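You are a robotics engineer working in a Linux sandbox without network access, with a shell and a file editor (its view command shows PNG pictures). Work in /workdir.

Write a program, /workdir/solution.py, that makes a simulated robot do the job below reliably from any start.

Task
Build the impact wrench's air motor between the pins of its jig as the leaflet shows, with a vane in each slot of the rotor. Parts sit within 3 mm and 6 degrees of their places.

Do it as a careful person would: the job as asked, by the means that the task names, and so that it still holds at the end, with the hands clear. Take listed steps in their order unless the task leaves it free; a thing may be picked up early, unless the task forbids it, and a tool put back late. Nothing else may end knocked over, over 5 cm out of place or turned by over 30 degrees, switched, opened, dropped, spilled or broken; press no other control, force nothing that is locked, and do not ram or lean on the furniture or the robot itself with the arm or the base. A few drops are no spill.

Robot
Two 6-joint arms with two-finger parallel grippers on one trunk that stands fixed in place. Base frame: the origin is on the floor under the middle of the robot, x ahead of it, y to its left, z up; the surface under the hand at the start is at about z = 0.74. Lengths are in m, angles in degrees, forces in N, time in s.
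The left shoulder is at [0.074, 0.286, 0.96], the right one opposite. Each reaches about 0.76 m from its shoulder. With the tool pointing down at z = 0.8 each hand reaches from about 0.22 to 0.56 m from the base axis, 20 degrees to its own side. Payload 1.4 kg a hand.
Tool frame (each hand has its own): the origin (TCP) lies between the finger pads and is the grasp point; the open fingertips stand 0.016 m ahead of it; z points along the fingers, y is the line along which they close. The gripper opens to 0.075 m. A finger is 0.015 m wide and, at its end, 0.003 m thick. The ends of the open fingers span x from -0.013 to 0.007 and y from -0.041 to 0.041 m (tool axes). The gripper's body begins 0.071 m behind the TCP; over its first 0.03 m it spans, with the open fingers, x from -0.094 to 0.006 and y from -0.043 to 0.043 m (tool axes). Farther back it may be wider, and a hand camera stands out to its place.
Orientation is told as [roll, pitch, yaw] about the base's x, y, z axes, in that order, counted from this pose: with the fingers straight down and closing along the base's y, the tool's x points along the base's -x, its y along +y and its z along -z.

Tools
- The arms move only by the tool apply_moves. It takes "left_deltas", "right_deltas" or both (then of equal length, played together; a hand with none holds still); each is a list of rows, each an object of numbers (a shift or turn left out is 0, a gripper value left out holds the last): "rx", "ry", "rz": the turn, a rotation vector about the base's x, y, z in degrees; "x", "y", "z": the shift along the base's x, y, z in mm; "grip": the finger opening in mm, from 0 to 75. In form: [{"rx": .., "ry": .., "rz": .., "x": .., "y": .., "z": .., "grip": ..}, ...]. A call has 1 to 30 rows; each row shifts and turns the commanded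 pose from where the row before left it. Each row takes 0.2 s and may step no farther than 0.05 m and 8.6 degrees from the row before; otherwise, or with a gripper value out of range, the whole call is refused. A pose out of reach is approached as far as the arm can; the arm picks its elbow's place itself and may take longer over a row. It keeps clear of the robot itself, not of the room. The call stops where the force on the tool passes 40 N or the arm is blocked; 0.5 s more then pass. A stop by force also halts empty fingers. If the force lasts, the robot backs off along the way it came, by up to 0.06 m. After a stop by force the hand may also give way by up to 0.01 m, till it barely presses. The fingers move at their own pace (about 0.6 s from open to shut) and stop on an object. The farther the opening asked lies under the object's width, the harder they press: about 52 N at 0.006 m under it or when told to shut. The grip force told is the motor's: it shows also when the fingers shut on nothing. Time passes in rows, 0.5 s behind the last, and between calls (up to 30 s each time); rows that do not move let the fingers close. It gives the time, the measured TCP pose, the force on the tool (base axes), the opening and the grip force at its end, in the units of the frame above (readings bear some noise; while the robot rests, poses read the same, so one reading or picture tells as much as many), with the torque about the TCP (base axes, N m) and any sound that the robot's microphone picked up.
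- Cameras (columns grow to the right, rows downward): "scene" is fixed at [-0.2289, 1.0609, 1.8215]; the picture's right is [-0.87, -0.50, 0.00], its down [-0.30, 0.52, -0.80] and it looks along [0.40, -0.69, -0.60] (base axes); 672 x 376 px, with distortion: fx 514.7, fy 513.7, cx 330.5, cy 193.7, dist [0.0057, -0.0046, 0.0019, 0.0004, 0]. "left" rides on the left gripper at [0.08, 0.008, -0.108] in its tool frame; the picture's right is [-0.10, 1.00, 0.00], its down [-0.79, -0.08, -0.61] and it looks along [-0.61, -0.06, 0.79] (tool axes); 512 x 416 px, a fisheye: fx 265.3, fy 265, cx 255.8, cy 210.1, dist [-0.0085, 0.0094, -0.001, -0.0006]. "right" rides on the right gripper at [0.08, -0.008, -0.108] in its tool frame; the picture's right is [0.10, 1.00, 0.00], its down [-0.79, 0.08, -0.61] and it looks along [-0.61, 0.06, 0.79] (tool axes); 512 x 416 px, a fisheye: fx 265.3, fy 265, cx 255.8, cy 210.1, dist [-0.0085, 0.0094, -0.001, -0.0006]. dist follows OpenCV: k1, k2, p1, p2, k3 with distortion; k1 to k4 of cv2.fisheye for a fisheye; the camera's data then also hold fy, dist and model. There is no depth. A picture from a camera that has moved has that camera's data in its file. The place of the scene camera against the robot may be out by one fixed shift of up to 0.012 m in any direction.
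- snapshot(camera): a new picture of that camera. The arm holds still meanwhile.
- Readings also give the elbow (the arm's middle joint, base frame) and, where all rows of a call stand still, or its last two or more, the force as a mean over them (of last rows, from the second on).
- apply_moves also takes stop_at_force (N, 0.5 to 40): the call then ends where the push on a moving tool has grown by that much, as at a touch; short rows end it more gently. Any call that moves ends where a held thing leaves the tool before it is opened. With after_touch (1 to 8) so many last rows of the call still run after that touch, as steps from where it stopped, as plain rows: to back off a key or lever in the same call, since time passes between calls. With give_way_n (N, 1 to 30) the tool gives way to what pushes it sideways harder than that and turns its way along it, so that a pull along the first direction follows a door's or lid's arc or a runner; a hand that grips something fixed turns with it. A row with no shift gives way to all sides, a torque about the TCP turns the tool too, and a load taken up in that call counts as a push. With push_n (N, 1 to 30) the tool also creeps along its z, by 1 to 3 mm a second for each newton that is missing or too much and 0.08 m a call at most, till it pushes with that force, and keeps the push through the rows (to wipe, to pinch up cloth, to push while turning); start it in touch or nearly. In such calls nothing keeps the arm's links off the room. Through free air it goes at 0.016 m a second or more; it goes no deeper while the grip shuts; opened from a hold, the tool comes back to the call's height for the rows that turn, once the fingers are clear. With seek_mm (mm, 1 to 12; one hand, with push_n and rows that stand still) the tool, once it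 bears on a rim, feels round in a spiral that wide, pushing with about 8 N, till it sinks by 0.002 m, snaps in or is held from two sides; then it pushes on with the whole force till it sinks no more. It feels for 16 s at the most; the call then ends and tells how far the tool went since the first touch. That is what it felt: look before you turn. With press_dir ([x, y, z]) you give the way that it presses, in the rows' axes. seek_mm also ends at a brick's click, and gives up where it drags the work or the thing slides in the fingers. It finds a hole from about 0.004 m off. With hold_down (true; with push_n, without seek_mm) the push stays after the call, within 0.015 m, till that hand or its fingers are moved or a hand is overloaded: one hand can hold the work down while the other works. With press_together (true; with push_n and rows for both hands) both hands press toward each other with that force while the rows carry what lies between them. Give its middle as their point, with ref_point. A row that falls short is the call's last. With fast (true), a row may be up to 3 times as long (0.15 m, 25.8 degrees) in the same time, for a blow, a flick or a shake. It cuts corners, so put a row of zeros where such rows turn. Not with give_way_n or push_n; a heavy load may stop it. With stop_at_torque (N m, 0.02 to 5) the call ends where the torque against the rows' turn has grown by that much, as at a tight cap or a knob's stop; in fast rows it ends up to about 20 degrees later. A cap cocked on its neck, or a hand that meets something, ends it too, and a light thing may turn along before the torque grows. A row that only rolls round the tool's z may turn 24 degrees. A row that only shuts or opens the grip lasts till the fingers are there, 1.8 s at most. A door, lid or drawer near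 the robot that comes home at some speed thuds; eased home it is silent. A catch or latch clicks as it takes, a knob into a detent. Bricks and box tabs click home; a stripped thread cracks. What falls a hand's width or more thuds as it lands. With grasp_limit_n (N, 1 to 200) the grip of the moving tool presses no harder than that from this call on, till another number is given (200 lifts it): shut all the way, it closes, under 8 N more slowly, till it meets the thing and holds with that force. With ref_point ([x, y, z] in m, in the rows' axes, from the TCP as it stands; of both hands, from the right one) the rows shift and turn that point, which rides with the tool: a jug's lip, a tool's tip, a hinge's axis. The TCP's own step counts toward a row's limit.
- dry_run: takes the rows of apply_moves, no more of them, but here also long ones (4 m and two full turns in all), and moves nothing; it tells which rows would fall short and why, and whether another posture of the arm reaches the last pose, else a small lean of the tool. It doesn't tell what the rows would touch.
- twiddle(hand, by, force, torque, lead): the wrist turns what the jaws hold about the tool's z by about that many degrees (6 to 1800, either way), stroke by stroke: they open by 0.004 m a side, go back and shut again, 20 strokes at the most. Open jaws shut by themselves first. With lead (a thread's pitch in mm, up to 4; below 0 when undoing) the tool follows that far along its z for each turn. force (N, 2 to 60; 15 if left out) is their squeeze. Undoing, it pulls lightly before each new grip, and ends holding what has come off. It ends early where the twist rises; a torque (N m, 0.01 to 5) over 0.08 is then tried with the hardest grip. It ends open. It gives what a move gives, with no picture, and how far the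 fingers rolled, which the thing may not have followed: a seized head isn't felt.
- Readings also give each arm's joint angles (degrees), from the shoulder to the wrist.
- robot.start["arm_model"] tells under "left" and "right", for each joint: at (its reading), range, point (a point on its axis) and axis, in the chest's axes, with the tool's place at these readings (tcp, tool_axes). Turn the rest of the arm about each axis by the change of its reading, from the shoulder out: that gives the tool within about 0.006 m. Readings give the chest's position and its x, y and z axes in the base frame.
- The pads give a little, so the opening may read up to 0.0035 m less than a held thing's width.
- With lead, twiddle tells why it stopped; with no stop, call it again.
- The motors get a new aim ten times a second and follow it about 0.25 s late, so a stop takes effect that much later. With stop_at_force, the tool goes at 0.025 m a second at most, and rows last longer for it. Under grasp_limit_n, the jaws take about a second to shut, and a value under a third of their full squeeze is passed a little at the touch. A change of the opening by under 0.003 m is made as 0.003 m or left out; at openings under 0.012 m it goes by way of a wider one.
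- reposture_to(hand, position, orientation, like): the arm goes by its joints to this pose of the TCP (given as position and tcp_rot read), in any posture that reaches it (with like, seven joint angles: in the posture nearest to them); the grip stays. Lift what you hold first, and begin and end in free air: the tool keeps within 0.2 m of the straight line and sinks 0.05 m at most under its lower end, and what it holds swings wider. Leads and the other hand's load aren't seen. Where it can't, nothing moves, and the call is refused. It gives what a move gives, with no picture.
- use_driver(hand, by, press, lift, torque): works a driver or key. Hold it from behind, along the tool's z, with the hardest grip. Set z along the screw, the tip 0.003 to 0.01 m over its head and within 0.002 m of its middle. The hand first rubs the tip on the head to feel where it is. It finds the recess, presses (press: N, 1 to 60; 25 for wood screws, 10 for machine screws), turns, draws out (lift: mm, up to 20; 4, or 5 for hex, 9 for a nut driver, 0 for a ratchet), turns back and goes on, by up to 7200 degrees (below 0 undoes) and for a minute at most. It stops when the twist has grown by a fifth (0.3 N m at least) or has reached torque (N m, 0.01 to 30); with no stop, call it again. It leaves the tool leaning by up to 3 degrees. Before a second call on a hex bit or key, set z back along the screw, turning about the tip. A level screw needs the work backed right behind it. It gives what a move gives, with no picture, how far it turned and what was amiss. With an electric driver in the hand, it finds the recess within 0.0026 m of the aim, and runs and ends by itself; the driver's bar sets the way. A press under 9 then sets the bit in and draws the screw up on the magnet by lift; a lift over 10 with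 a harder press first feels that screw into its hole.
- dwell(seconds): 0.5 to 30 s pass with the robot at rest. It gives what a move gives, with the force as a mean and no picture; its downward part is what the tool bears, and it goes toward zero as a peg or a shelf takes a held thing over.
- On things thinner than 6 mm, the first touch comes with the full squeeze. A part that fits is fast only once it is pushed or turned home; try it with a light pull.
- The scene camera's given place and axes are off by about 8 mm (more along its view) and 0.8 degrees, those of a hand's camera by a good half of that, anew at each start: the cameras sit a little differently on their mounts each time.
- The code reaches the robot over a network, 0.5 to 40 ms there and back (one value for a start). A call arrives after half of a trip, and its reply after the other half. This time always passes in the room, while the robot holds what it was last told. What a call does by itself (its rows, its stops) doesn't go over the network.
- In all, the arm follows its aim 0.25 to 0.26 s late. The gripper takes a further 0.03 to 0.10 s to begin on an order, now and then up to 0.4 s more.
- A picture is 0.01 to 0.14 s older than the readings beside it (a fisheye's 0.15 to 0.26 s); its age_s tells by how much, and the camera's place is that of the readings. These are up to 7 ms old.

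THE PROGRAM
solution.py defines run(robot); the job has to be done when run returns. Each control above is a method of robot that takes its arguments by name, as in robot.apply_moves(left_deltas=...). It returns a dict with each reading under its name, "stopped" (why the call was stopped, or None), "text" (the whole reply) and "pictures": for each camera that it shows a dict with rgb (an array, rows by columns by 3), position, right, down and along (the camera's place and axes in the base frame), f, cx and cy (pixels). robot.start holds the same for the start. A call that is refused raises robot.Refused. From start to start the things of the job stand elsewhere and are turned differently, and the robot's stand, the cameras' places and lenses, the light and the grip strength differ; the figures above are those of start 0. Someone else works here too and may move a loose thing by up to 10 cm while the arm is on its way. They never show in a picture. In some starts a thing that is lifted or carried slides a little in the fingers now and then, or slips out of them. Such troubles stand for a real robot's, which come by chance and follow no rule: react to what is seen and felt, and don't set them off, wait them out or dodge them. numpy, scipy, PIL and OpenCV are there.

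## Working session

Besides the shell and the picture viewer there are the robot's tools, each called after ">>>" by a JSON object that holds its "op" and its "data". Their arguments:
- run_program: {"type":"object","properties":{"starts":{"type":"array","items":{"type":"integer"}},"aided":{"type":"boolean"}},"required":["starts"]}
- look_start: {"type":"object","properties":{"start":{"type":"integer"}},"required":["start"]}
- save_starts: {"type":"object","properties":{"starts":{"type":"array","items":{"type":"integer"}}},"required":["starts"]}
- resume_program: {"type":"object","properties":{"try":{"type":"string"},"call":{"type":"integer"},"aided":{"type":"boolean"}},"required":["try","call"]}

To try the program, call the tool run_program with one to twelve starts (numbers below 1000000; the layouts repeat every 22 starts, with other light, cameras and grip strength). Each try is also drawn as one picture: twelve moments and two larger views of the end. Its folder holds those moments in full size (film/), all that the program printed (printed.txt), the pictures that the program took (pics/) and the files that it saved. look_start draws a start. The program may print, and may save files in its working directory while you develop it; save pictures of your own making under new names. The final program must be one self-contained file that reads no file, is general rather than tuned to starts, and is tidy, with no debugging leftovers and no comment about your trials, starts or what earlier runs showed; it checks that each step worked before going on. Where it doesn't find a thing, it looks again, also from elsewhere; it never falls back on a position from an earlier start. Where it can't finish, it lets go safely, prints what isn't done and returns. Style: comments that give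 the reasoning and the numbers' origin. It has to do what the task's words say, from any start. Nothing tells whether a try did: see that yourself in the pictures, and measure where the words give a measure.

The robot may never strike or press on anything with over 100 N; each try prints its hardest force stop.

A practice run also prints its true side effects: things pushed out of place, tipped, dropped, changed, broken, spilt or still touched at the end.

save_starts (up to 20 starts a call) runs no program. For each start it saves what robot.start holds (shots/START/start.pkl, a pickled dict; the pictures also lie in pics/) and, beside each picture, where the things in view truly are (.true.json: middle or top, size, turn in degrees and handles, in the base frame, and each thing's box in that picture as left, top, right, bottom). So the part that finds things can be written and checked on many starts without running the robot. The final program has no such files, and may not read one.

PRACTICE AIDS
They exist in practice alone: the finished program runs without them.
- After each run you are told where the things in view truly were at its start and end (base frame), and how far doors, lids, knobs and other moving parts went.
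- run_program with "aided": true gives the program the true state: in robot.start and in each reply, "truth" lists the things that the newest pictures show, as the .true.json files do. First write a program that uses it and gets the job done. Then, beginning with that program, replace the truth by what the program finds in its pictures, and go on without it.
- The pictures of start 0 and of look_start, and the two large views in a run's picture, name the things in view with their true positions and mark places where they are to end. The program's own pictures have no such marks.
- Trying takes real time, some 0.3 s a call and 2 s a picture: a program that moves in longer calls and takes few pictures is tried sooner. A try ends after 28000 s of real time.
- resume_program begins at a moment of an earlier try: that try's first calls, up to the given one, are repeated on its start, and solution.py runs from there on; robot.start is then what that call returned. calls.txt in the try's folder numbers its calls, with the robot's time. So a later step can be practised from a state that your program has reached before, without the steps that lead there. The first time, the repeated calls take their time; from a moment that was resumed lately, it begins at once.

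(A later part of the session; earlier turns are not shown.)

```bash
cd /workdir && cat src/50_arm.py src/60_find.py
```

```text
# ---------------------------------------------------------------- moving an arm
# The room's frame is the jig's: the origin lies on the table under its middle, x points away from its label.

class Trouble(Exception):
    """A step did not work out; whoever started it looks again and tries anew."""


FINGERS_DOWN = np.diag([-1.0, 1.0, -1.0])
TABLE = 740.0  # height in the base frame
OPEN = 75.0
PAD = 11.0  # the middle of the pads' ends lies this far ahead of the TCP
OVER_ALL = 100.0  # loads travel this high: the pins and the rotor's shaft end 86 mm above the table


def attitude(yaw, lean):
    """The tool with its fingers closing level. They lean by `lean` from straight down toward the heading `yaw`."""
    angles = np.stack(np.broadcast_arrays(-np.asarray(lean, float), yaw), -1)
    return Rotation.from_euler("yz", angles, degrees=True).as_matrix() @ FINGERS_DOWN


class Calibration:
    """Tells where the tools truly are from where they are read, and learns that from sightings of the jig.

    Offsets of the joints and a sag under gravity explain the readings' error to about 1 mm and 0.25 degrees;
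    the rest is play. They are kept in a Kalman filter, with the place of the robot's base.
    """
    BASE = [25, 25, 4, 0.3, 0.3, 3]
    ARM = [1.5, 1.5, 1.5, 3, 2.5, 1] + [0.7] * 3 + [1, 1, 1, 0.25, 0.25, 0.25]  # offsets, sag, the hand on its flange
    PLAY = np.diag([1.3, 1.3, 1.3, 0.25, 0.25, 0.25]) ** 2

    def __init__(self):
        self.base = Pose(-EZ * TABLE)
        self.covariance = np.diag(self.BASE + 2 * self.ARM) ** 2
        self.values = np.zeros(len(self.covariance))

    def parts(self, arm, values):
        """The base's pose, the arm's offsets and sags, and the hand's pose on its flange."""
        offsets, sag, flange = np.split(values[6:].reshape(2, -1)[int(arm.side == "right")], [6, 9])
        return self.base.moved(values[:3], values[3:6]), offsets, sag, Pose(flange[:3], turn(flange[3:]))

    def error(self, arm, reading, values):
        """The error as two factors: the true pose is first @ reading @ second."""
        base, offsets, sag, flange = self.parts(arm, values)
        joints = arm.chain.inverse(reading.p, reading.R)
        tool, points, axes = arm.chain.forward(joints)
        levers = (np.cross(tool @ [-20, 0, -90] - points[1:4], -EZ) * axes[1:4]).sum(1) / [300, 300, 100]
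        bent = arm.chain.forward(joints + offsets + np.r_[0, sag * levers, 0, 0])[0]
        return base @ bent @ tool.inv(), flange

    def joints(self, arm, p, R):
        """The joints' readings for many tool poses in the room, with the sag as it is over the jig."""
        base, offsets, sag, _ = self.parts(arm, self.values)
        return arm.chain.inverse(base.inv() @ p, base.R.T @ R) - offsets - np.r_[0, sag * [1.4, 0.8, 0.4], 0, 0]

    def true(self, arm, reading, values=None):
        first, second = self.error(arm, reading, self.values if values is None else values)
        return first @ reading @ second

    def reading_for(self, arm, pose):
        reading = self.base.inv() @ pose
        for _ in range(3):
            first, second = self.error(arm, reading, self.values)
            reading = first.inv() @ pose @ second.inv()
        return reading

    def slopes(self, arm, reading):
        """How the jig would seem to move with each of the values."""
        back = self.true(arm, reading).inv()
        return np.column_stack([(self.true(arm, reading, self.values + 0.01 * step) @ back).minus(Pose()) / 0.01
                                for step in np.eye(len(self.values))])

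    def learn(self, arm, reading, jig):
        slopes = self.slopes(arm, reading)
        miss = jig.pose.minus(Pose())
        spread = slopes @ self.covariance @ slopes.T + self.PLAY + np.linalg.inv(jig.information + 1e-3 * np.eye(6))
        # A sighting far from all that was seen before tells more about the moment than about the arm.
        spread *= max(1.0, miss @ np.linalg.solve(spread, miss) / 20)
        gain = self.covariance @ slopes.T @ np.linalg.inv(spread)
        self.values = self.values - gain @ miss
        self.covariance = self.covariance - gain @ slopes @ self.covariance


class Arm:
    def __init__(self, robot, side, calibration):
        self.robot, self.side, self.calibration = robot, side, calibration
        self.outward = 1 if side == "left" else -1
        start = robot.start
        self.chain = Chain(start["arm_model"][side], Pose(1000 * np.array(start["chest position"]), np.transpose(start["chest axes"])))
        self.held, self.squeezed = None, 0.0  # the thing between the fingers, and the opening as they shut on it
        self.take_readings(start)
        self.aim = self.reading  # what the arm was last told, in the terms of its readings
        self.slack = np.zeros(6)  # how far the last picture showed the tool from where that should put it
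        self.told_mount = self.mount = self.reading.inv() @ View(start["pictures"][side]).told
        self.correction = Pose()  # from the calibration's pose of the tool to the one last seen
        self.travelled = True
        self.failed_at = []  # the tool's poses where a step went wrong; other ways are tried first from then on

    def take_readings(self, reply):
        rotation = Rotation.from_euler("xyz", reply[self.side + "_tcp_rot"], degrees=True).as_matrix() @ FINGERS_DOWN
        self.reading = Pose(1000 * np.array(reply[self.side + "_position"]), rotation)
        self.opening = 1000 * reply[self.side + "_grip_width"]
        self.force = np.array(reply[self.side + "_contact_force"])
        if reply.get("stopped"):
            self.aim = self.reading  # the robot goes on from where the tool is
        if self.held and self.opening < self.squeezed / 2:
            thing, self.held = self.held, None
            thing.lose(self.calibration.true(self, self.reading) @ thing.grip)
            raise Trouble(f"the {thing.shape.NAME} has slipped from the fingers")

    @property
    def goal(self):
        """Where the tool should be, going by what it was told."""
        return self.calibration.true(self, self.aim).moved(self.slack[:3], self.slack[3:])

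    def play(self, rows):
        for first in range(0, len(rows), 30):
            reply = self.robot.apply_moves(**{self.side + "_deltas": rows[first:first + 30]})
            self.take_readings(reply)
            if reply["stopped"]:
                raise Trouble(f"the {self.side} arm was stopped ({reply['stopped']})")

    def follow(self, aims, pace, turning=6.0):
        """Goes through these aims by rows of at most `pace` mm and `turning` degrees."""
        rows = []
        for aim in aims:
            step = aim.minus(self.aim)
            for left in range(int(max(np.linalg.norm(step[:3]) / pace, np.linalg.norm(step[3:]) / turning)) + 1, 0, -1):
                row = (aim.minus(self.aim) / left).round(1)  # the robot takes rows in tenths
                rows.append(dict(zip(("x", "y", "z", "rx", "ry", "rz"), row.tolist())))
                self.aim = self.aim.moved(row[:3], row[3:])
        self.play(rows)

    def aim_for(self, pose):
        return self.calibration.reading_for(self, pose.moved(-self.slack[:3], -self.slack[3:]))

    def move(self, *poses, pace=10.0, turning=6.0):
        """A short way through poses in the room."""
        self.follow([self.aim_for(pose) for pose in poses], pace, turning)

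    def come_down(self, pose):
        """Friction and backlash leave each joint up to 0.3 degrees behind, which swallows a small step.
        So a fine move goes by way of a pose above, from which each joint arrives from the same side each time."""
        aim = self.aim_for(pose)
        joints = self.chain.inverse(aim.p + EZ * 10, aim.R)
        swung = self.chain.forward(joints + [0.6, -0.6, -0.2, 0.7, 1.6, -1.5])[0]  # sideways these cancel at the TCP
        self.follow([swung, aim], pace=4)

    def fingers(self, opening):
        self.play([{"grip": float(np.clip(opening, 0, OPEN))}])

    def lowest(self, pose):
        """The height of the lowest point of the hand and its load."""
        points = Hand(self.opening).points
        if self.held:
            points = np.vstack([points, self.held.grip @ self.held.shape.points])
        return (pose @ points)[:, 2].min()

    def within_reach(self, aim, margin=0.5, elbow=Chain.LEAST_ELBOW):
        """An aim in free air, drawn toward the arm's waist till the joints have this margin and the elbow this bend."""
        inward = unit((self.chain.points[0] - aim.p) * [1, 1, 0])
        shifts = np.outer(np.arange(0, 150, 3.0), inward)
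        joints = self.chain.inverse(aim.p + shifts, np.tile(aim.R, (len(shifts), 1, 1)))
        lack = np.maximum(margin - self.chain.room(joints), elbow - joints[:, 2]).clip(0)
        return aim.moved(shifts[lack.round().argmin()])

    def travel(self, pose):
        """Up, across over everything on the table, and down to a pose."""
        start = self.goal
        self.slack, self.correction, self.travelled = np.zeros(6), Pose(), True
        high = lambda at: at.moved(EZ * max(0.0, OVER_ALL - self.lowest(at)))
        first, last = (self.within_reach(self.aim_for(high(at))) for at in (start, pose))
        ends = [self.chain.inverse(aim.p, aim.R) for aim in (first, last)]
        count = int(max(np.linalg.norm(last.p - first.p) / 28, np.abs(ends[1] - ends[0]).max() / 6)) + 1
        across = []
        for share in np.arange(count + 1) / count:
            # Turning as the joints would keeps them within their ranges.
            aim = Pose(first.p + share * (last.p - first.p), self.chain.forward(ends[0] + share * (ends[1] - ends[0]))[0].R)
            # On the move, an elbow that is nearly straight overshoots to its end.
            across.append(self.within_reach(self.aim_for(high(self.calibration.true(self, aim))), 4, 48))
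        self.follow([first, *across, last, self.aim_for(pose)], pace=30, turning=8)
        # In free air the tool trails its aim by 3 mm at most. More shows that a row fell short, and the robot went on from there.
        for most in (4, 4, 12):
            if np.abs(self.reading.minus(self.aim) * [1, 1, 1, 2, 2, 2]).max() < most:
                return
            self.aim = self.reading
            self.move(pose)
        raise Trouble(f"the {self.side} arm doesn't get to where it is to go")

    def park(self):
        """Out of the other arm's way, beside its own shoulder."""
        pose = self.calibration.true(self, Pose([260, 400 * self.outward, TABLE + 250], attitude(20 * self.outward, 0)))
        if np.linalg.norm(pose.p - self.goal.p) > 60:
            self.travel(pose)

# ---------------------------------------------------------------- finding the things
# The colours' bounds (see View.colours) lie between the green table's and the things', in any light.

# Shares of a shape's edges that must be there. True fits reach 0.55 to 0.85, the best false one
# of a wide search hardly 0.4, and a fit to the place that a thing has left 0.3 at the most.
STILL_THERE, SEEN, CLEARLY = 0.35, 0.42, 0.56
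WORK_AREA = (-320, -340), (460, 760)  # corner and size: all that the arms reach around the jig


def not_table(red, blue, light):
    return (red > 0.1) | (blue > 0.12) | (light < -0.7)


def wood(red, blue, light):
    return (red > 0.06) & (red - blue > 0.15)  # wide, since a bright picture clips its red


def jig_blue(red, blue, light):
    return blue - 0.5 * red > 0.15


def colour_at(view, points):
    return np.median(view.sample(view.colours, view.pixels(points)), axis=0)


def trusted(found, count):
    """A fit of fewer edges than this may be chance."""
    return found if found.count >= count else Fit(found.pose)


def find_jig(view):
    """Before the jig is known, the room's frame is the robot's."""
    spots = Plan([view], (280, -250), (440, 560), 6, [], jig_blue).spots(Jig(), range(-40, 41, 10), 3)
    return best(trusted(search(view, Jig(), [spot.moved(by=EZ * yaw) for yaw in (-7, 0, 7)], [20, 20, 12, 3, 3, 20]), 150)
                for spot in spots)


def likely_spots(views, shape, known):
    """Where on the table a blob has about this shape's size and is not yet accounted for."""
    if isinstance(shape, Leaflet):
        return [Pose(EX * 120)]
    if isinstance(shape, Rack):
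        return Plan(views, *WORK_AREA, shape.HEIGHT, known, wood).spots(shape, range(0, 180, 6), 5)
    if isinstance(shape, Ring):
        return Plan(views, *WORK_AREA, 0.9 * shape.HEIGHT, known, not_table).spots(shape, [0], 6)
    # The rotor mirrors the table, so its blob may be fainter than many others.
    return [spot for spot in Plan(views, *WORK_AREA, 24, known, not_table).spots(shape, [0], 14)
            if clearance(spot.p[None] + EZ * 18, known) > 4]


def clearance(points, known):
    return min(shape.gap(pose.inv() @ points).min() for shape, pose in known)


def find_leaflet(view, shape, spot, known):
    poses = [spot.moved(EX * x, EZ * yaw) for x in (-45, -15, 15, 45) for yaw in (-6, 0, 6)]
    found = trusted(search(view, shape, poses, [15, 0.1, 0.1, 0.1, 0.1, 4], known, keep=1), 60)
    return Fit(upright(found.pose.p * EX, found.pose.yaw), found.score, found.count)


def right_shade(view, shape, pose):
    """The two end plates are of one size, but the black one is darker than the table and the bronze one is not."""
    if not isinstance(shape, (BlackPlate, BronzePlate)):
        return True
    return (colour_at(view, pose @ arc(20, shape.HEIGHT)[:, :3])[2] < -0.12) == isinstance(shape, BlackPlate)


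def find_ring(view, shape, spot, known):
    found = locate(view, shape, [spot], [15, 15, 3, 1, 1, 30], known, pixels_for(view, spot.p, 16))
    return trusted(found, 130) if right_shade(view, shape, found.pose) else Fit(found.pose)


def find_rack(view, shape, spot, known):
    poses = [spot.moved(by=EZ * yaw) for yaw in (-5, 0, 5)]
    found = trusted(search(view, shape, poses, [15, 15, 3, 1, 1, 8], known, pixels_for(view, spot.p, 20)), 100)
    quarters = [rectangle(*sorted((10 * a, 46 * a)), *sorted((15 * b, 76 * b)), shape.HEIGHT) for a in (-1, 1) for b in (-1, 1)]
    if not all(wood(*colour_at(view, found.pose @ quarter[:, :3])) for quarter in quarters):
        return Fit(found.pose)
    # Both ends have the same outline; the vanes, redder than the wood, tell them apart.
    redness = lambda pose: sum(colour_at(view, pose @ line((x, y, 22), (x, y, 42))[:, :3])[0] for x, y, _ in shape.SLOTS)
    return Fit(max((found.pose @ upright((0, 0, 0), yaw) for yaw in (0, 180)), key=redness), found.score, found.count)


def find_standing_rotor(view, shape, spot, known):
    """In the rack's hole, or on its stub."""
    pose = upright(np.r_[spot.p[:2], max(spot.p[2], shape.STUB)])
    return trusted(locate(view, shape, [pose], [12, 12, 3, 1.5, 1.5, 30], known, pixels_for(view, spot.p, 22)), 150)


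def grain(views, middle, count):
    """The few directions, level or sloping, along which most edges near a point run in all these views."""
    steps = np.arange(-18, 19, 1.5)
    points = middle + np.stack(np.meshgrid(steps, steps, [0, 10]), -1).reshape(-1, 3)
    ways, slopes = np.meshgrid(np.arange(-88, 92, 4), np.arange(-40, 41, 5), indexing="ij")
    directions = (attitude(ways.ravel(), slopes.ravel()) @ -EX).reshape(ways.shape + (3,))
    votes = 0
    for view in views:
        change = np.column_stack([view.sample(slope, view.pixels(points)).mean(1) for slope in view.slopes])
        weight = np.minimum(np.linalg.norm(change, axis=1), 15)
        # Seen from the camera, a direction along its line of sight would fit every edge.
        seen = unit(directions - (directions @ unit(middle - view.pose.p))[..., None] * unit(middle - view.pose.p))
        votes = votes + np.log(np.exp(-0.5 * (seen @ unit(view.per_mm(points, change)).T / 0.07) ** 2) @ weight + 1)
    peaks = np.argwhere(votes == cv2.dilate(votes, np.ones((7, 7))))
    return directions[tuple(peaks[np.argsort(-votes[tuple(peaks.T)])[:count]].T)]


def resting_poses(views, shape, point):
    """The poses in which a thing may have come to rest around a point of the table, or of something on it."""
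    if isinstance(shape, Rotor):
        axes = [end * axis for axis in grain(views, point + EZ * shape.RADIUS, 2) for end in (1, -1)]
        turns = [turn_onto(EZ, axis) @ turn(EZ * spin) for axis in axes + [EZ] for spin in (0, 15, 30, 45)]
    else:
        turns = [np.eye(3)] + [turn(tilt * level(way)) for tilt in (15, 30, 45) for way in np.arange(0, 360, 900 / tilt)]
    if isinstance(shape, Cylinder):  # its ends are alike: the one toward the robot is taken for the top; it rolls onto its thick wall
        turns += [turn(EZ * way) @ turn(EX * 90) for way in range(-180, 0, 10)]
    return [on_table(shape, Pose(point, R) @ Pose(-EZ * shape.HEIGHT / 2)).moved(EZ * point[2]) for R in turns]


def fallen(shape):
    """A fallen ring's faces mirror other things than an upright one's, so its outline may have edges of any kind."""
    if not isinstance(shape, Ring):
        return shape
    return Only(shape, lambda eye: np.c_[shape.outline(eye)[:, :6], np.full(len(shape.outline(eye)), ANY)])


def rests(shape, pose, known):
    """Whether a thing at this pose touches something and its core is sunk into nothing, as far as a first sighting tells."""
    points = pose @ shape.points
    core = 0.7 * points + 0.3 * points.mean(0)
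    gap = lambda some: min(clearance(some, known), some[:, 2].min())
    return gap(points) < 8 and gap(core) > -4


def find_fallen(views, shape, spot, known):
    """A thing that may lie or lean any way, also on another one. That takes views from several sides."""
    heights = np.arange(0, 90, 2.0)
    around = spot.p * [1, 1, 0] + heights[:, None] * EZ
    top = heights[np.min([other.gap(pose.inv() @ around) for other, pose in known], axis=0) < 20].max(initial=0) - 18
    rough, spread = fallen(shape), [15, 15, 8, 8, 8, 8]
    starts = [slide_in_views(views, rough, pose) for height in np.arange(0, max(top, 0) + 12, 20)
              for pose in resting_poses(views, shape, spot.p * [1, 1, 0] + EZ * height)]
    fits = ranked([fit(views, rough, start.pose, spread, known, (5, 4, 3, 2.5)) for start in ranked(starts, 16)], 4)
    poses = [found.pose for found in fits]
    if isinstance(shape, Ring):
        poses = [turned for pose in poses[:2] for view in views for turned in spin_to_marks(view, shape, pose, known, keep=1)]
    else:
        poses += [pose @ Pose(EZ * shape.HEIGHT, turn(EX * 180)) for pose in poses]

    def judged(pose):
        """Each view gets a fit of its own. Only the rotor's ends tell which way round it lies, so they count extra."""
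        pose = fit(views, shape, pose, spread, known, (3, 2.5, 2)).pose
        parts = [shape, Only(shape, shape.ends) if isinstance(shape, Rotor) else rough]
        fits = [[fit(view, part, pose, [1] * 6, known, (2, 1.2)) for view in views] for part in parts]
        score = np.mean([sum(one.score * one.count for one in some) / (sum(one.count for one in some) + 8) for some in fits])
        return Fit(pose, score * (rests(shape, pose, known) and right_shade(views[0], shape, pose)))

    return best(judged(pose) for pose in poses)


FINDERS = {Leaflet: find_leaflet, BlackPlate: find_ring, BronzePlate: find_ring, Cylinder: find_ring,
           Rack: find_rack, Rotor: find_standing_rotor}


def shows_filled(view, pose, known):
    """Whether a vane's top is in the slot along x of a rotor at this pose, or None if the slot is hidden.
    Deep shadow may be as red as a vane, so a fifth of the lightness is added: that gives under 0.12, or over 0.33."""
    points = pose @ np.array([(x, y, Rotor.HEIGHT + 0.5) for x in range(9, 17) for y in (-0.8, 0, 0.8)])
    points = points[view.shows(view.pixels(points)) & ~hidden(points, view.pose.p, view.hand + known, 0.4)]
    if len(points) < 13:
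        return None
    red, _, light = view.sample(view.colours, view.pixels(points)).T
    return bool(np.percentile(red, 65) + 0.2 * np.median(light) > 0.22)
```

```bash
cd /workdir && cat src/70_bench.py
```

```text
# ---------------------------------------------------------------- what the robot knows of the bench

ON_BLACK = Jig.SEAT + 12
ON_CYLINDER = ON_BLACK + Cylinder.HEIGHT


class Thing:
    """`pose` is where it was last seen, in the room. While a hand holds it, `grip` is its pose in the tool frame.
    `seat` is a part's place in the jig or a vane's in the rack; while it sits there, that is its `holder`."""

    def __init__(self, shape, seat=None, holder=None):
        self.shape, self.seat, self.holder = shape, seat, holder
        self.pose = self.grip = self.last = None

    def lose(self, where=None):
        """Its place is no longer known; the last one tells where to look first."""
        self.last, self.pose, self.grip = where or self.pose or self.last, None, None


def play_in_grip(thing):
    """The covariance of a held thing's pose in the tool frame. The pads centre it and square it;
    it may slide along them, swing about the line between them, and a round thing may roll."""
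    if isinstance(thing.shape, Vane):  # seen edge on, only its sliding lengthwise can be told
        return covariance([0.1, 0.4, 0.1, 0.5, 0.1, 0.3]) + along(3 * thing.grip.R[:, 2], np.zeros(3))
    return covariance([3, 0.4, 3, 0.5, 4, 0.5]) + along(np.zeros(3), 4 * thing.grip.R[:, 2])


class Bench:
    # Where each arm looks over the table from: the distance from its waist, the heading toward
    # the robot's middle, the height and the lean. The leaflet stays clear of the hand at that height.
    LOOKOUTS = [(320, 10, 240, 0), (440, 8, 230, 10), (450, 33, 220, 10), (370, 38, 230, 3)]
    OTHERWISE = [(0, 0), (25, 6), (15, -7)]  # each new survey looks from a little elsewhere: nearer, and aside

    def __init__(self, robot):
        self.robot, self.calibration = robot, Calibration()
        self.arms = [Arm(robot, side, self.calibration) for side in ("left", "right")]
        self.jig, self.leaflet, self.rack = Thing(Jig()), Thing(Leaflet()), Thing(Rack())
        self.black, self.cylinder = Thing(BlackPlate(), EZ * Jig.SEAT), Thing(Cylinder(), EZ * ON_BLACK)
        self.rotor, self.bronze = Thing(Rotor(), EZ * ON_BLACK), Thing(BronzePlate(), EZ * ON_CYLINDER)
        self.vanes = [Thing(Vane(), slot, self.rack) for slot in Rack.SLOTS]  # those not yet in the rotor
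        self.overview, self.table, self.surveys = [], None, 0

    @property
    def things(self):
        return [self.jig, self.leaflet, self.rack, self.bronze, self.black, self.cylinder, self.rotor] + self.vanes

    def known(self, *but):
        """The (shape, pose) of the things that stand at known places."""
        return [(thing.shape, thing.pose) for thing in self.things if thing.pose and not thing.grip and thing not in but]

    def travel(self, arm, pose):
        for other in self.arms:
            if other is not arm:
                other.park()
        arm.travel(pose)

    def picture(self, arm):
        arm.take_readings(self.robot.dwell(seconds=0.5))  # a picture is up to 0.26 s old
        return self.robot.snapshot(camera=arm.side)["pictures"][arm.side]

    def look(self, arm, load_free=True):
        """Takes a picture. That shows where the tool truly is, if the jig is in it, and how a held thing
        sits in the hand, if that hangs free of other things' edges."""
        view = View(self.picture(arm))
        expected = self.calibration.true(arm, arm.reading)
        tool, carried = arm.correction @ expected, [(Hand(arm.opening), Pose())]
        if arm.held and load_free:
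            view.place(Pose(), arm.mount, carried)
            self.measure_grip(view, arm.held, [(shape, tool.inv() @ pose) for shape, pose in self.known()])
        if arm.held:
            carried.append((arm.held.shape, arm.held.grip))
        view.place(tool, arm.mount, carried)
        self.sight_jig(view, arm, arm.reading, carried, 8 if arm.travelled else 4)
        arm.correction = view.tool @ expected.inv()
        arm.slack = view.tool.minus(self.calibration.true(arm, arm.aim))
        arm.travelled = False
        return view

    def sight_jig(self, view, arm, reading, carried, error):
        """Corrects a view's pose, which may be off by `error` mm, by the jig in it, or else by the cylinder that sits in that."""
        spread = [error, error, error, error / 5, error / 5, error / 5]
        for anchor in [self.jig] + [self.cylinder] * (self.cylinder.holder is self.jig):
            pose = anchor.pose
            found = search(view, anchor.shape, [pose], spread, self.known(anchor), pixels_for(view, pose.p, 1.5 * error))
            view.anchored = found.score > SEEN and found.count > 100
            if view.anchored:
                if arm.travelled and anchor is self.jig:
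                    self.calibration.learn(arm, reading, found)
                view.place(pose @ found.pose.inv() @ view.tool, arm.mount, carried)
                return

    def measure_grip(self, view, thing, others):
        spread = play_in_grip(thing)
        found = fit(view, thing.shape, thing.grip, spread, others)
        if found.score < CLEARLY and thing.shape.SYMMETRY:
            swung = [Pose(EZ * PAD, turn(EY * angle)) @ Pose(-EZ * PAD) @ thing.grip for angle in range(-40, 41, 10)]
            anew = locate(view, thing.shape, swung, spread, others, 24, within=15)
            if anew.score * min(anew.count, found.count) > (found.score + 0.08) * found.count:
                found = anew
        if found.score > SEEN:
            thing.grip = found.pose

    def see(self, view, thing, error=5.0, within=15.0):
        """Finds a thing anew within about `error` mm and `within` degrees of its last place; tells whether it was there."""
        if thing is self.jig:
            return view.anchored
        if thing.holder is self.jig:
            return self.see_seated(view, thing, within)
        if thing.holder is self.rack:  # a vane alone is too small and too like its neighbours
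            return self.see(view, self.rack, error) and self.shows_vane(view, thing) is not False
        racked = [vane for vane in self.vanes if vane.holder is thing]
        shape, pose = Rack([vane.seat for vane in racked]) if racked else thing.shape, thing.pose
        spread = [error, error, error / 2, 1, 1, 4]
        if pose.tilt > 10:  # one picture doesn't tell how far off a fallen thing is, nor how it slopes along the line of sight
            sight, shape = unit(pose @ (EZ * shape.HEIGHT / 2) - view.pose.p), fallen(shape)
            spread = covariance([error] * 3 + [0.1] * 3) - along(0.9999 * error * sight, np.zeros(3))
            spread += along(np.zeros(3), 5 * sight) + along(np.zeros(3), 5 * pose.R[:, 2])
        found = locate(view, shape, [pose], spread, self.known(thing, *racked), pixels_for(view, pose.p, 1.5 * error), within)
        if found.score < STILL_THERE or found.count < 30:
            return False
        self.note(thing, found.pose)
        return True

    def note(self, thing, pose):
        thing.pose = pose
        for vane in self.vanes:
            if vane.holder is thing:
                vane.pose = pose @ Pose(vane.seat)

    def see_seated(self, view, thing, within=180):
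        """Tells whether a part is at its place in the jig."""
        pose, spread, others = upright(thing.seat, thing.pose.yaw if thing.pose else 0), [1, 1, 0.4, 0.2, 0.2, 4], self.known(thing)
        # In the stack, rims lie close to each other, and a search by the outline may slip to a neighbour's.
        found = best([fit(view, thing.shape, pose, spread, others),
                      locate(view, thing.shape, [pose], spread, others, pixels_for(view, pose.p, 4.5), within)])
        if found.score < SEEN or found.count < 30 or np.linalg.norm(found.pose.p - thing.seat) > 2.5:
            return False
        thing.pose, thing.holder = found.pose, self.jig
        return True

    def shows_vane(self, view, vane):
        """Whether a vane stands in its slot of the rack (a score of 0.3 or more; an empty slot has under 0.1), or None if hidden."""
        found = fit(view, vane.shape, self.rack.pose @ Pose(vane.seat), [0.7, 0.7, 0.7, 0.5, 0.5, 1], self.known(vane), (2, 1.5, 1.2))
        return bool(found.score > 0.15) if found.count > 30 else None

    def survey(self):
        """Looks over the table with both hands, and learns the arms' errors from the jig in these pictures."""
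        shots, (back, aside) = [], self.OTHERWISE[self.surveys % len(self.OTHERWISE)]
        self.surveys += 1
        for arm in self.arms:
            for distance, inward, height, lean in self.LOOKOUTS:
                yaw = -(inward + aside) * arm.outward
                place = arm.chain.points[0] * [1, 1, 0] + (distance - back) * level(yaw) + EZ * (TABLE + height)
                self.travel(arm, self.calibration.true(arm, arm.within_reach(Pose(place, attitude(yaw, lean)))))
                if arm.opening < OPEN - 2:
                    arm.fingers(OPEN)
                shots.append((arm, self.picture(arm), arm.reading))
            if arm.mount is arm.told_mount:
                found = best(measure_mount(picture, arm.told_mount) for _, picture, _ in shots[-2:])
                if found.score < CLEARLY:
                    raise Trouble(f"the {arm.side} camera doesn't show its fingers")
                arm.mount = found.pose
        carried = [(Hand(OPEN), Pose())]
        views = [(View(picture), arm, reading) for arm, picture, reading in shots]
        place = lambda view, arm, reading: view.place(self.calibration.true(arm, reading), arm.mount, carried)
        if not self.jig.pose:
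            for shot in views:
                place(*shot)
            found = best(find_jig(view) for view, _, _ in views[1:3] + views[5:7])
            if found.score < SEEN:
                raise Trouble("the jig is not to be found")
            self.calibration.base = upright(found.pose.p * [1, 1, 0], found.pose.yaw).inv() @ self.calibration.base
            self.jig.pose = Pose()
        for shot in sorted(views, key=lambda shot: np.linalg.norm(self.calibration.true(*shot[1:]).p)):
            place(*shot)
            self.sight_jig(*shot, carried, 25)
        for shot in views:
            place(*shot)
        self.overview = [view for view, _, _ in views]
        self.table = Plan(self.overview, *WORK_AREA, 10, [], not_table)
        loose = [thing for thing in self.things[2:] if thing.holder is not self.jig]
        for thing in loose:
            thing.lose()
        for thing in [self.leaflet] * (not self.leaflet.pose) + loose:
            if thing not in self.vanes and not self.find(thing):
                raise Trouble(f"the {thing.shape.NAME} is not to be found")

    def find(self, thing):
        """Looks for a thing in the overview and, where that leaves a doubt, from close up."""
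        finder, known, last = FINDERS[type(thing.shape)], self.known(thing), thing.last
        spots, found = likely_spots(self.overview, thing.shape, known), Fit(Pose())
        if thing is self.rack and last:
            spots.insert(0, last)
        if thing is self.rotor:  # likeliest in its rack, or near where it last was
            hole = self.rack.pose @ Pose(np.r_[Rack.HOLE, Rack.HEIGHT])
            spots = [hole] + sorted(spots, key=lambda spot: np.linalg.norm((spot.p - (last or hole).p)[:2]))[:4]
        for spot in spots:
            middle = spot.p + EZ * 15
            clear = [view for view in self.overview
                     if view.shows(view.pixels(middle), 20) and not hidden(middle[None], view.pose.p, view.hand, 5)[0]]
            clear.sort(key=lambda view: np.linalg.norm(view.pose.p - middle))
            found = best([found] + [finder(view, thing.shape, spot, known) for view in clear[:3]])
            if found.score > CLEARLY:
                break
        if found.score < CLEARLY and thing is not self.leaflet:
            found = self.find_close_up(thing, spots[thing is self.rotor:], found)
        if found.score < SEEN:
            return False
        # With few vanes left the rack's ends look alike, but nobody turns it round.
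        reversed_ = thing is self.rack and last and abs(wrap(found.pose.yaw - last.yaw)) > 90
        self.note(thing, found.pose @ upright((0, 0, 0), 180) if reversed_ else found.pose)
        return True

    def find_close_up(self, thing, spots, guess):
        """Goes from place to place. A part that has fallen on the jig or the rack leaves no blob, so these are searched too."""
        finder, known = FINDERS[type(thing.shape)], self.known(thing)
        places = [[guess.pose]] * bool(guess.score > SEEN) + [[spot] for spot in spots]
        if thing is not self.rack:
            on_rack = [self.rack.pose @ Pose((x, y, 0)) for y in (55, 5, -45) for x in (-23, 23)]
            places += [[Pose()], on_rack] if thing is self.rotor else [[Pose()]]
        if thing.last:
            places.sort(key=lambda place: np.linalg.norm((place[0].p - thing.last.p)[:2]) + 60 * all(place[0] is not spot for spot in spots))
        for place in places:
            middle = np.mean([spot.p for spot in place], axis=0)
            views = [self.inspect(middle)]
            found = finder(views[0], thing.shape, place[0], known)
            found.score *= rests(thing.shape, found.pose, known)
            if found.score < CLEARLY and thing is not self.rack:
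                for _ in range(2):
                    views.append(self.inspect(middle, views))
                found = best(find_fallen(views, thing.shape, spot, known) for spot in place)
            if found.score > SEEN:
                return found
        return Fit(Pose())

    def free_spots(self, radius, near, count):
        """Places on the table with nothing within `radius`, well apart, the nearest to a point first."""
        steps = np.arange(-radius, radius + 1, Plan.CELL)
        points = self.table.points * [1, 1, 0]
        taken = ~self.table.seen | (self.table.marked > 0.5)
        free = cv2.filter2D(taken.astype(np.float32), -1, (np.hypot(*np.meshgrid(steps, steps)) <= radius).astype(np.float32)) < 8
        for shape, pose in self.known():
            free &= shape.gap(pose.inv() @ (points + EZ * 3)) > radius
        points, spots = points[free], []
        while len(points) and len(spots) < count:
            spots.append(points[np.linalg.norm(points - near, axis=1).argmin()])
            points = points[np.linalg.norm(points - spots[-1], axis=1) > 45]
        return spots

    def inspect(self, point, before=()):
        """A view of a place on the table from as near as is safe, and from another side than those before."""
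        yaws, leans, back, aside = (grid.ravel() for grid in np.meshgrid(range(-100, 101, 10), range(0, 51, 10), (0, 40, 110), (-40, 0, 40)))
        R = attitude(yaws, leans)
        p = point * [1, 1, 0] + EZ * (OVER_ALL + 18) + back[:, None] * (attitude(yaws, 0) @ EX) + aside[:, None] * R[..., 1]
        sights = heading((point - p - R @ self.arms[0].mount.p).T)
        apart = np.min([np.abs(wrap(sights - heading(point - view.pose.p))) for view in before] + [60 + 0 * yaws], axis=0)
        merits = np.array([self.ease(arm, p, R, [OPEN], [0], self.known()) for arm in self.arms])
        merits += 0.7 * apart - 0.2 * leans - 0.1 * np.abs(yaws) - 0.15 * back - 0.2 * np.abs(aside)
        if merits.max() == -np.inf:
            raise Trouble("a place on the table is out of reach")
        side, choice = np.unravel_index(merits.argmax(), merits.shape)
        self.travel(self.arms[side], Pose(p[choice], R[choice]))
        return self.look(self.arms[side])

    def ease(self, arm, p, R, openings, lifts, obstacles):
        """How well each of many tool poses suits: -inf if a joint or something around forbids it.
        The joints must also allow the poses that lie higher by `lifts`."""
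        room = np.min([arm.chain.room(self.calibration.joints(arm, p + EZ * lift, R)) for lift in lifts], axis=0)
        ease, usable = np.full(len(p), -np.inf), np.flatnonzero(room > 3)
        hands = [Hand(opening, whole=True) for opening in openings]
        for first in range(0, len(usable), 200):  # a few at a time, to spare memory
            some = usable[first:first + 200]
            ease[some] = np.minimum(room[some], 15) + np.min([self.leeway(hand, p[some], R[some], obstacles) for hand in hands], axis=0)
        for pose in arm.failed_at:
            ease -= 25 * (np.linalg.norm(p - pose.p, axis=1) < 50) * (np.linalg.norm(turn_of(R @ pose.R.T), axis=1) < 8)
        return ease

    def leeway(self, hand, p, R, obstacles):
        """Rates how clear of everything a hand is at each of these poses."""
        points = hand.points @ R.transpose(0, 2, 1) + p[:, None]
        gap = (points[..., 2] * np.where(hand.points[:, 2] > 0, 3, 1)).min(1)  # the tips may come close to the table
        around = np.vstack([pose @ shape.points for shape, pose in obstacles])
        around = around[np.linalg.norm(around[:, None] - p[None, ::7], axis=2).min(1) < 200]
        gap = np.minimum(gap, hand.gap((around - p[:, None]) @ R).min(1, initial=np.inf))
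        for shape, pose in obstacles:
            gap = np.minimum(gap, shape.gap(pose.inv() @ points).min(1) - (3 if isinstance(shape, Leaflet) else 0))
        # Other things on the bench are not modelled: the hand's bulk should keep above them.
        bulk = points[:, hand.points[:, 2] < -30]
        risk = (self.table.at(self.table.marked, bulk) * np.clip(55 - bulk[..., 2], 0, 20)).max(1)
        return np.where(gap > 1, 3 * np.minimum(gap, 5) - 0.5 * risk, -np.inf)
```

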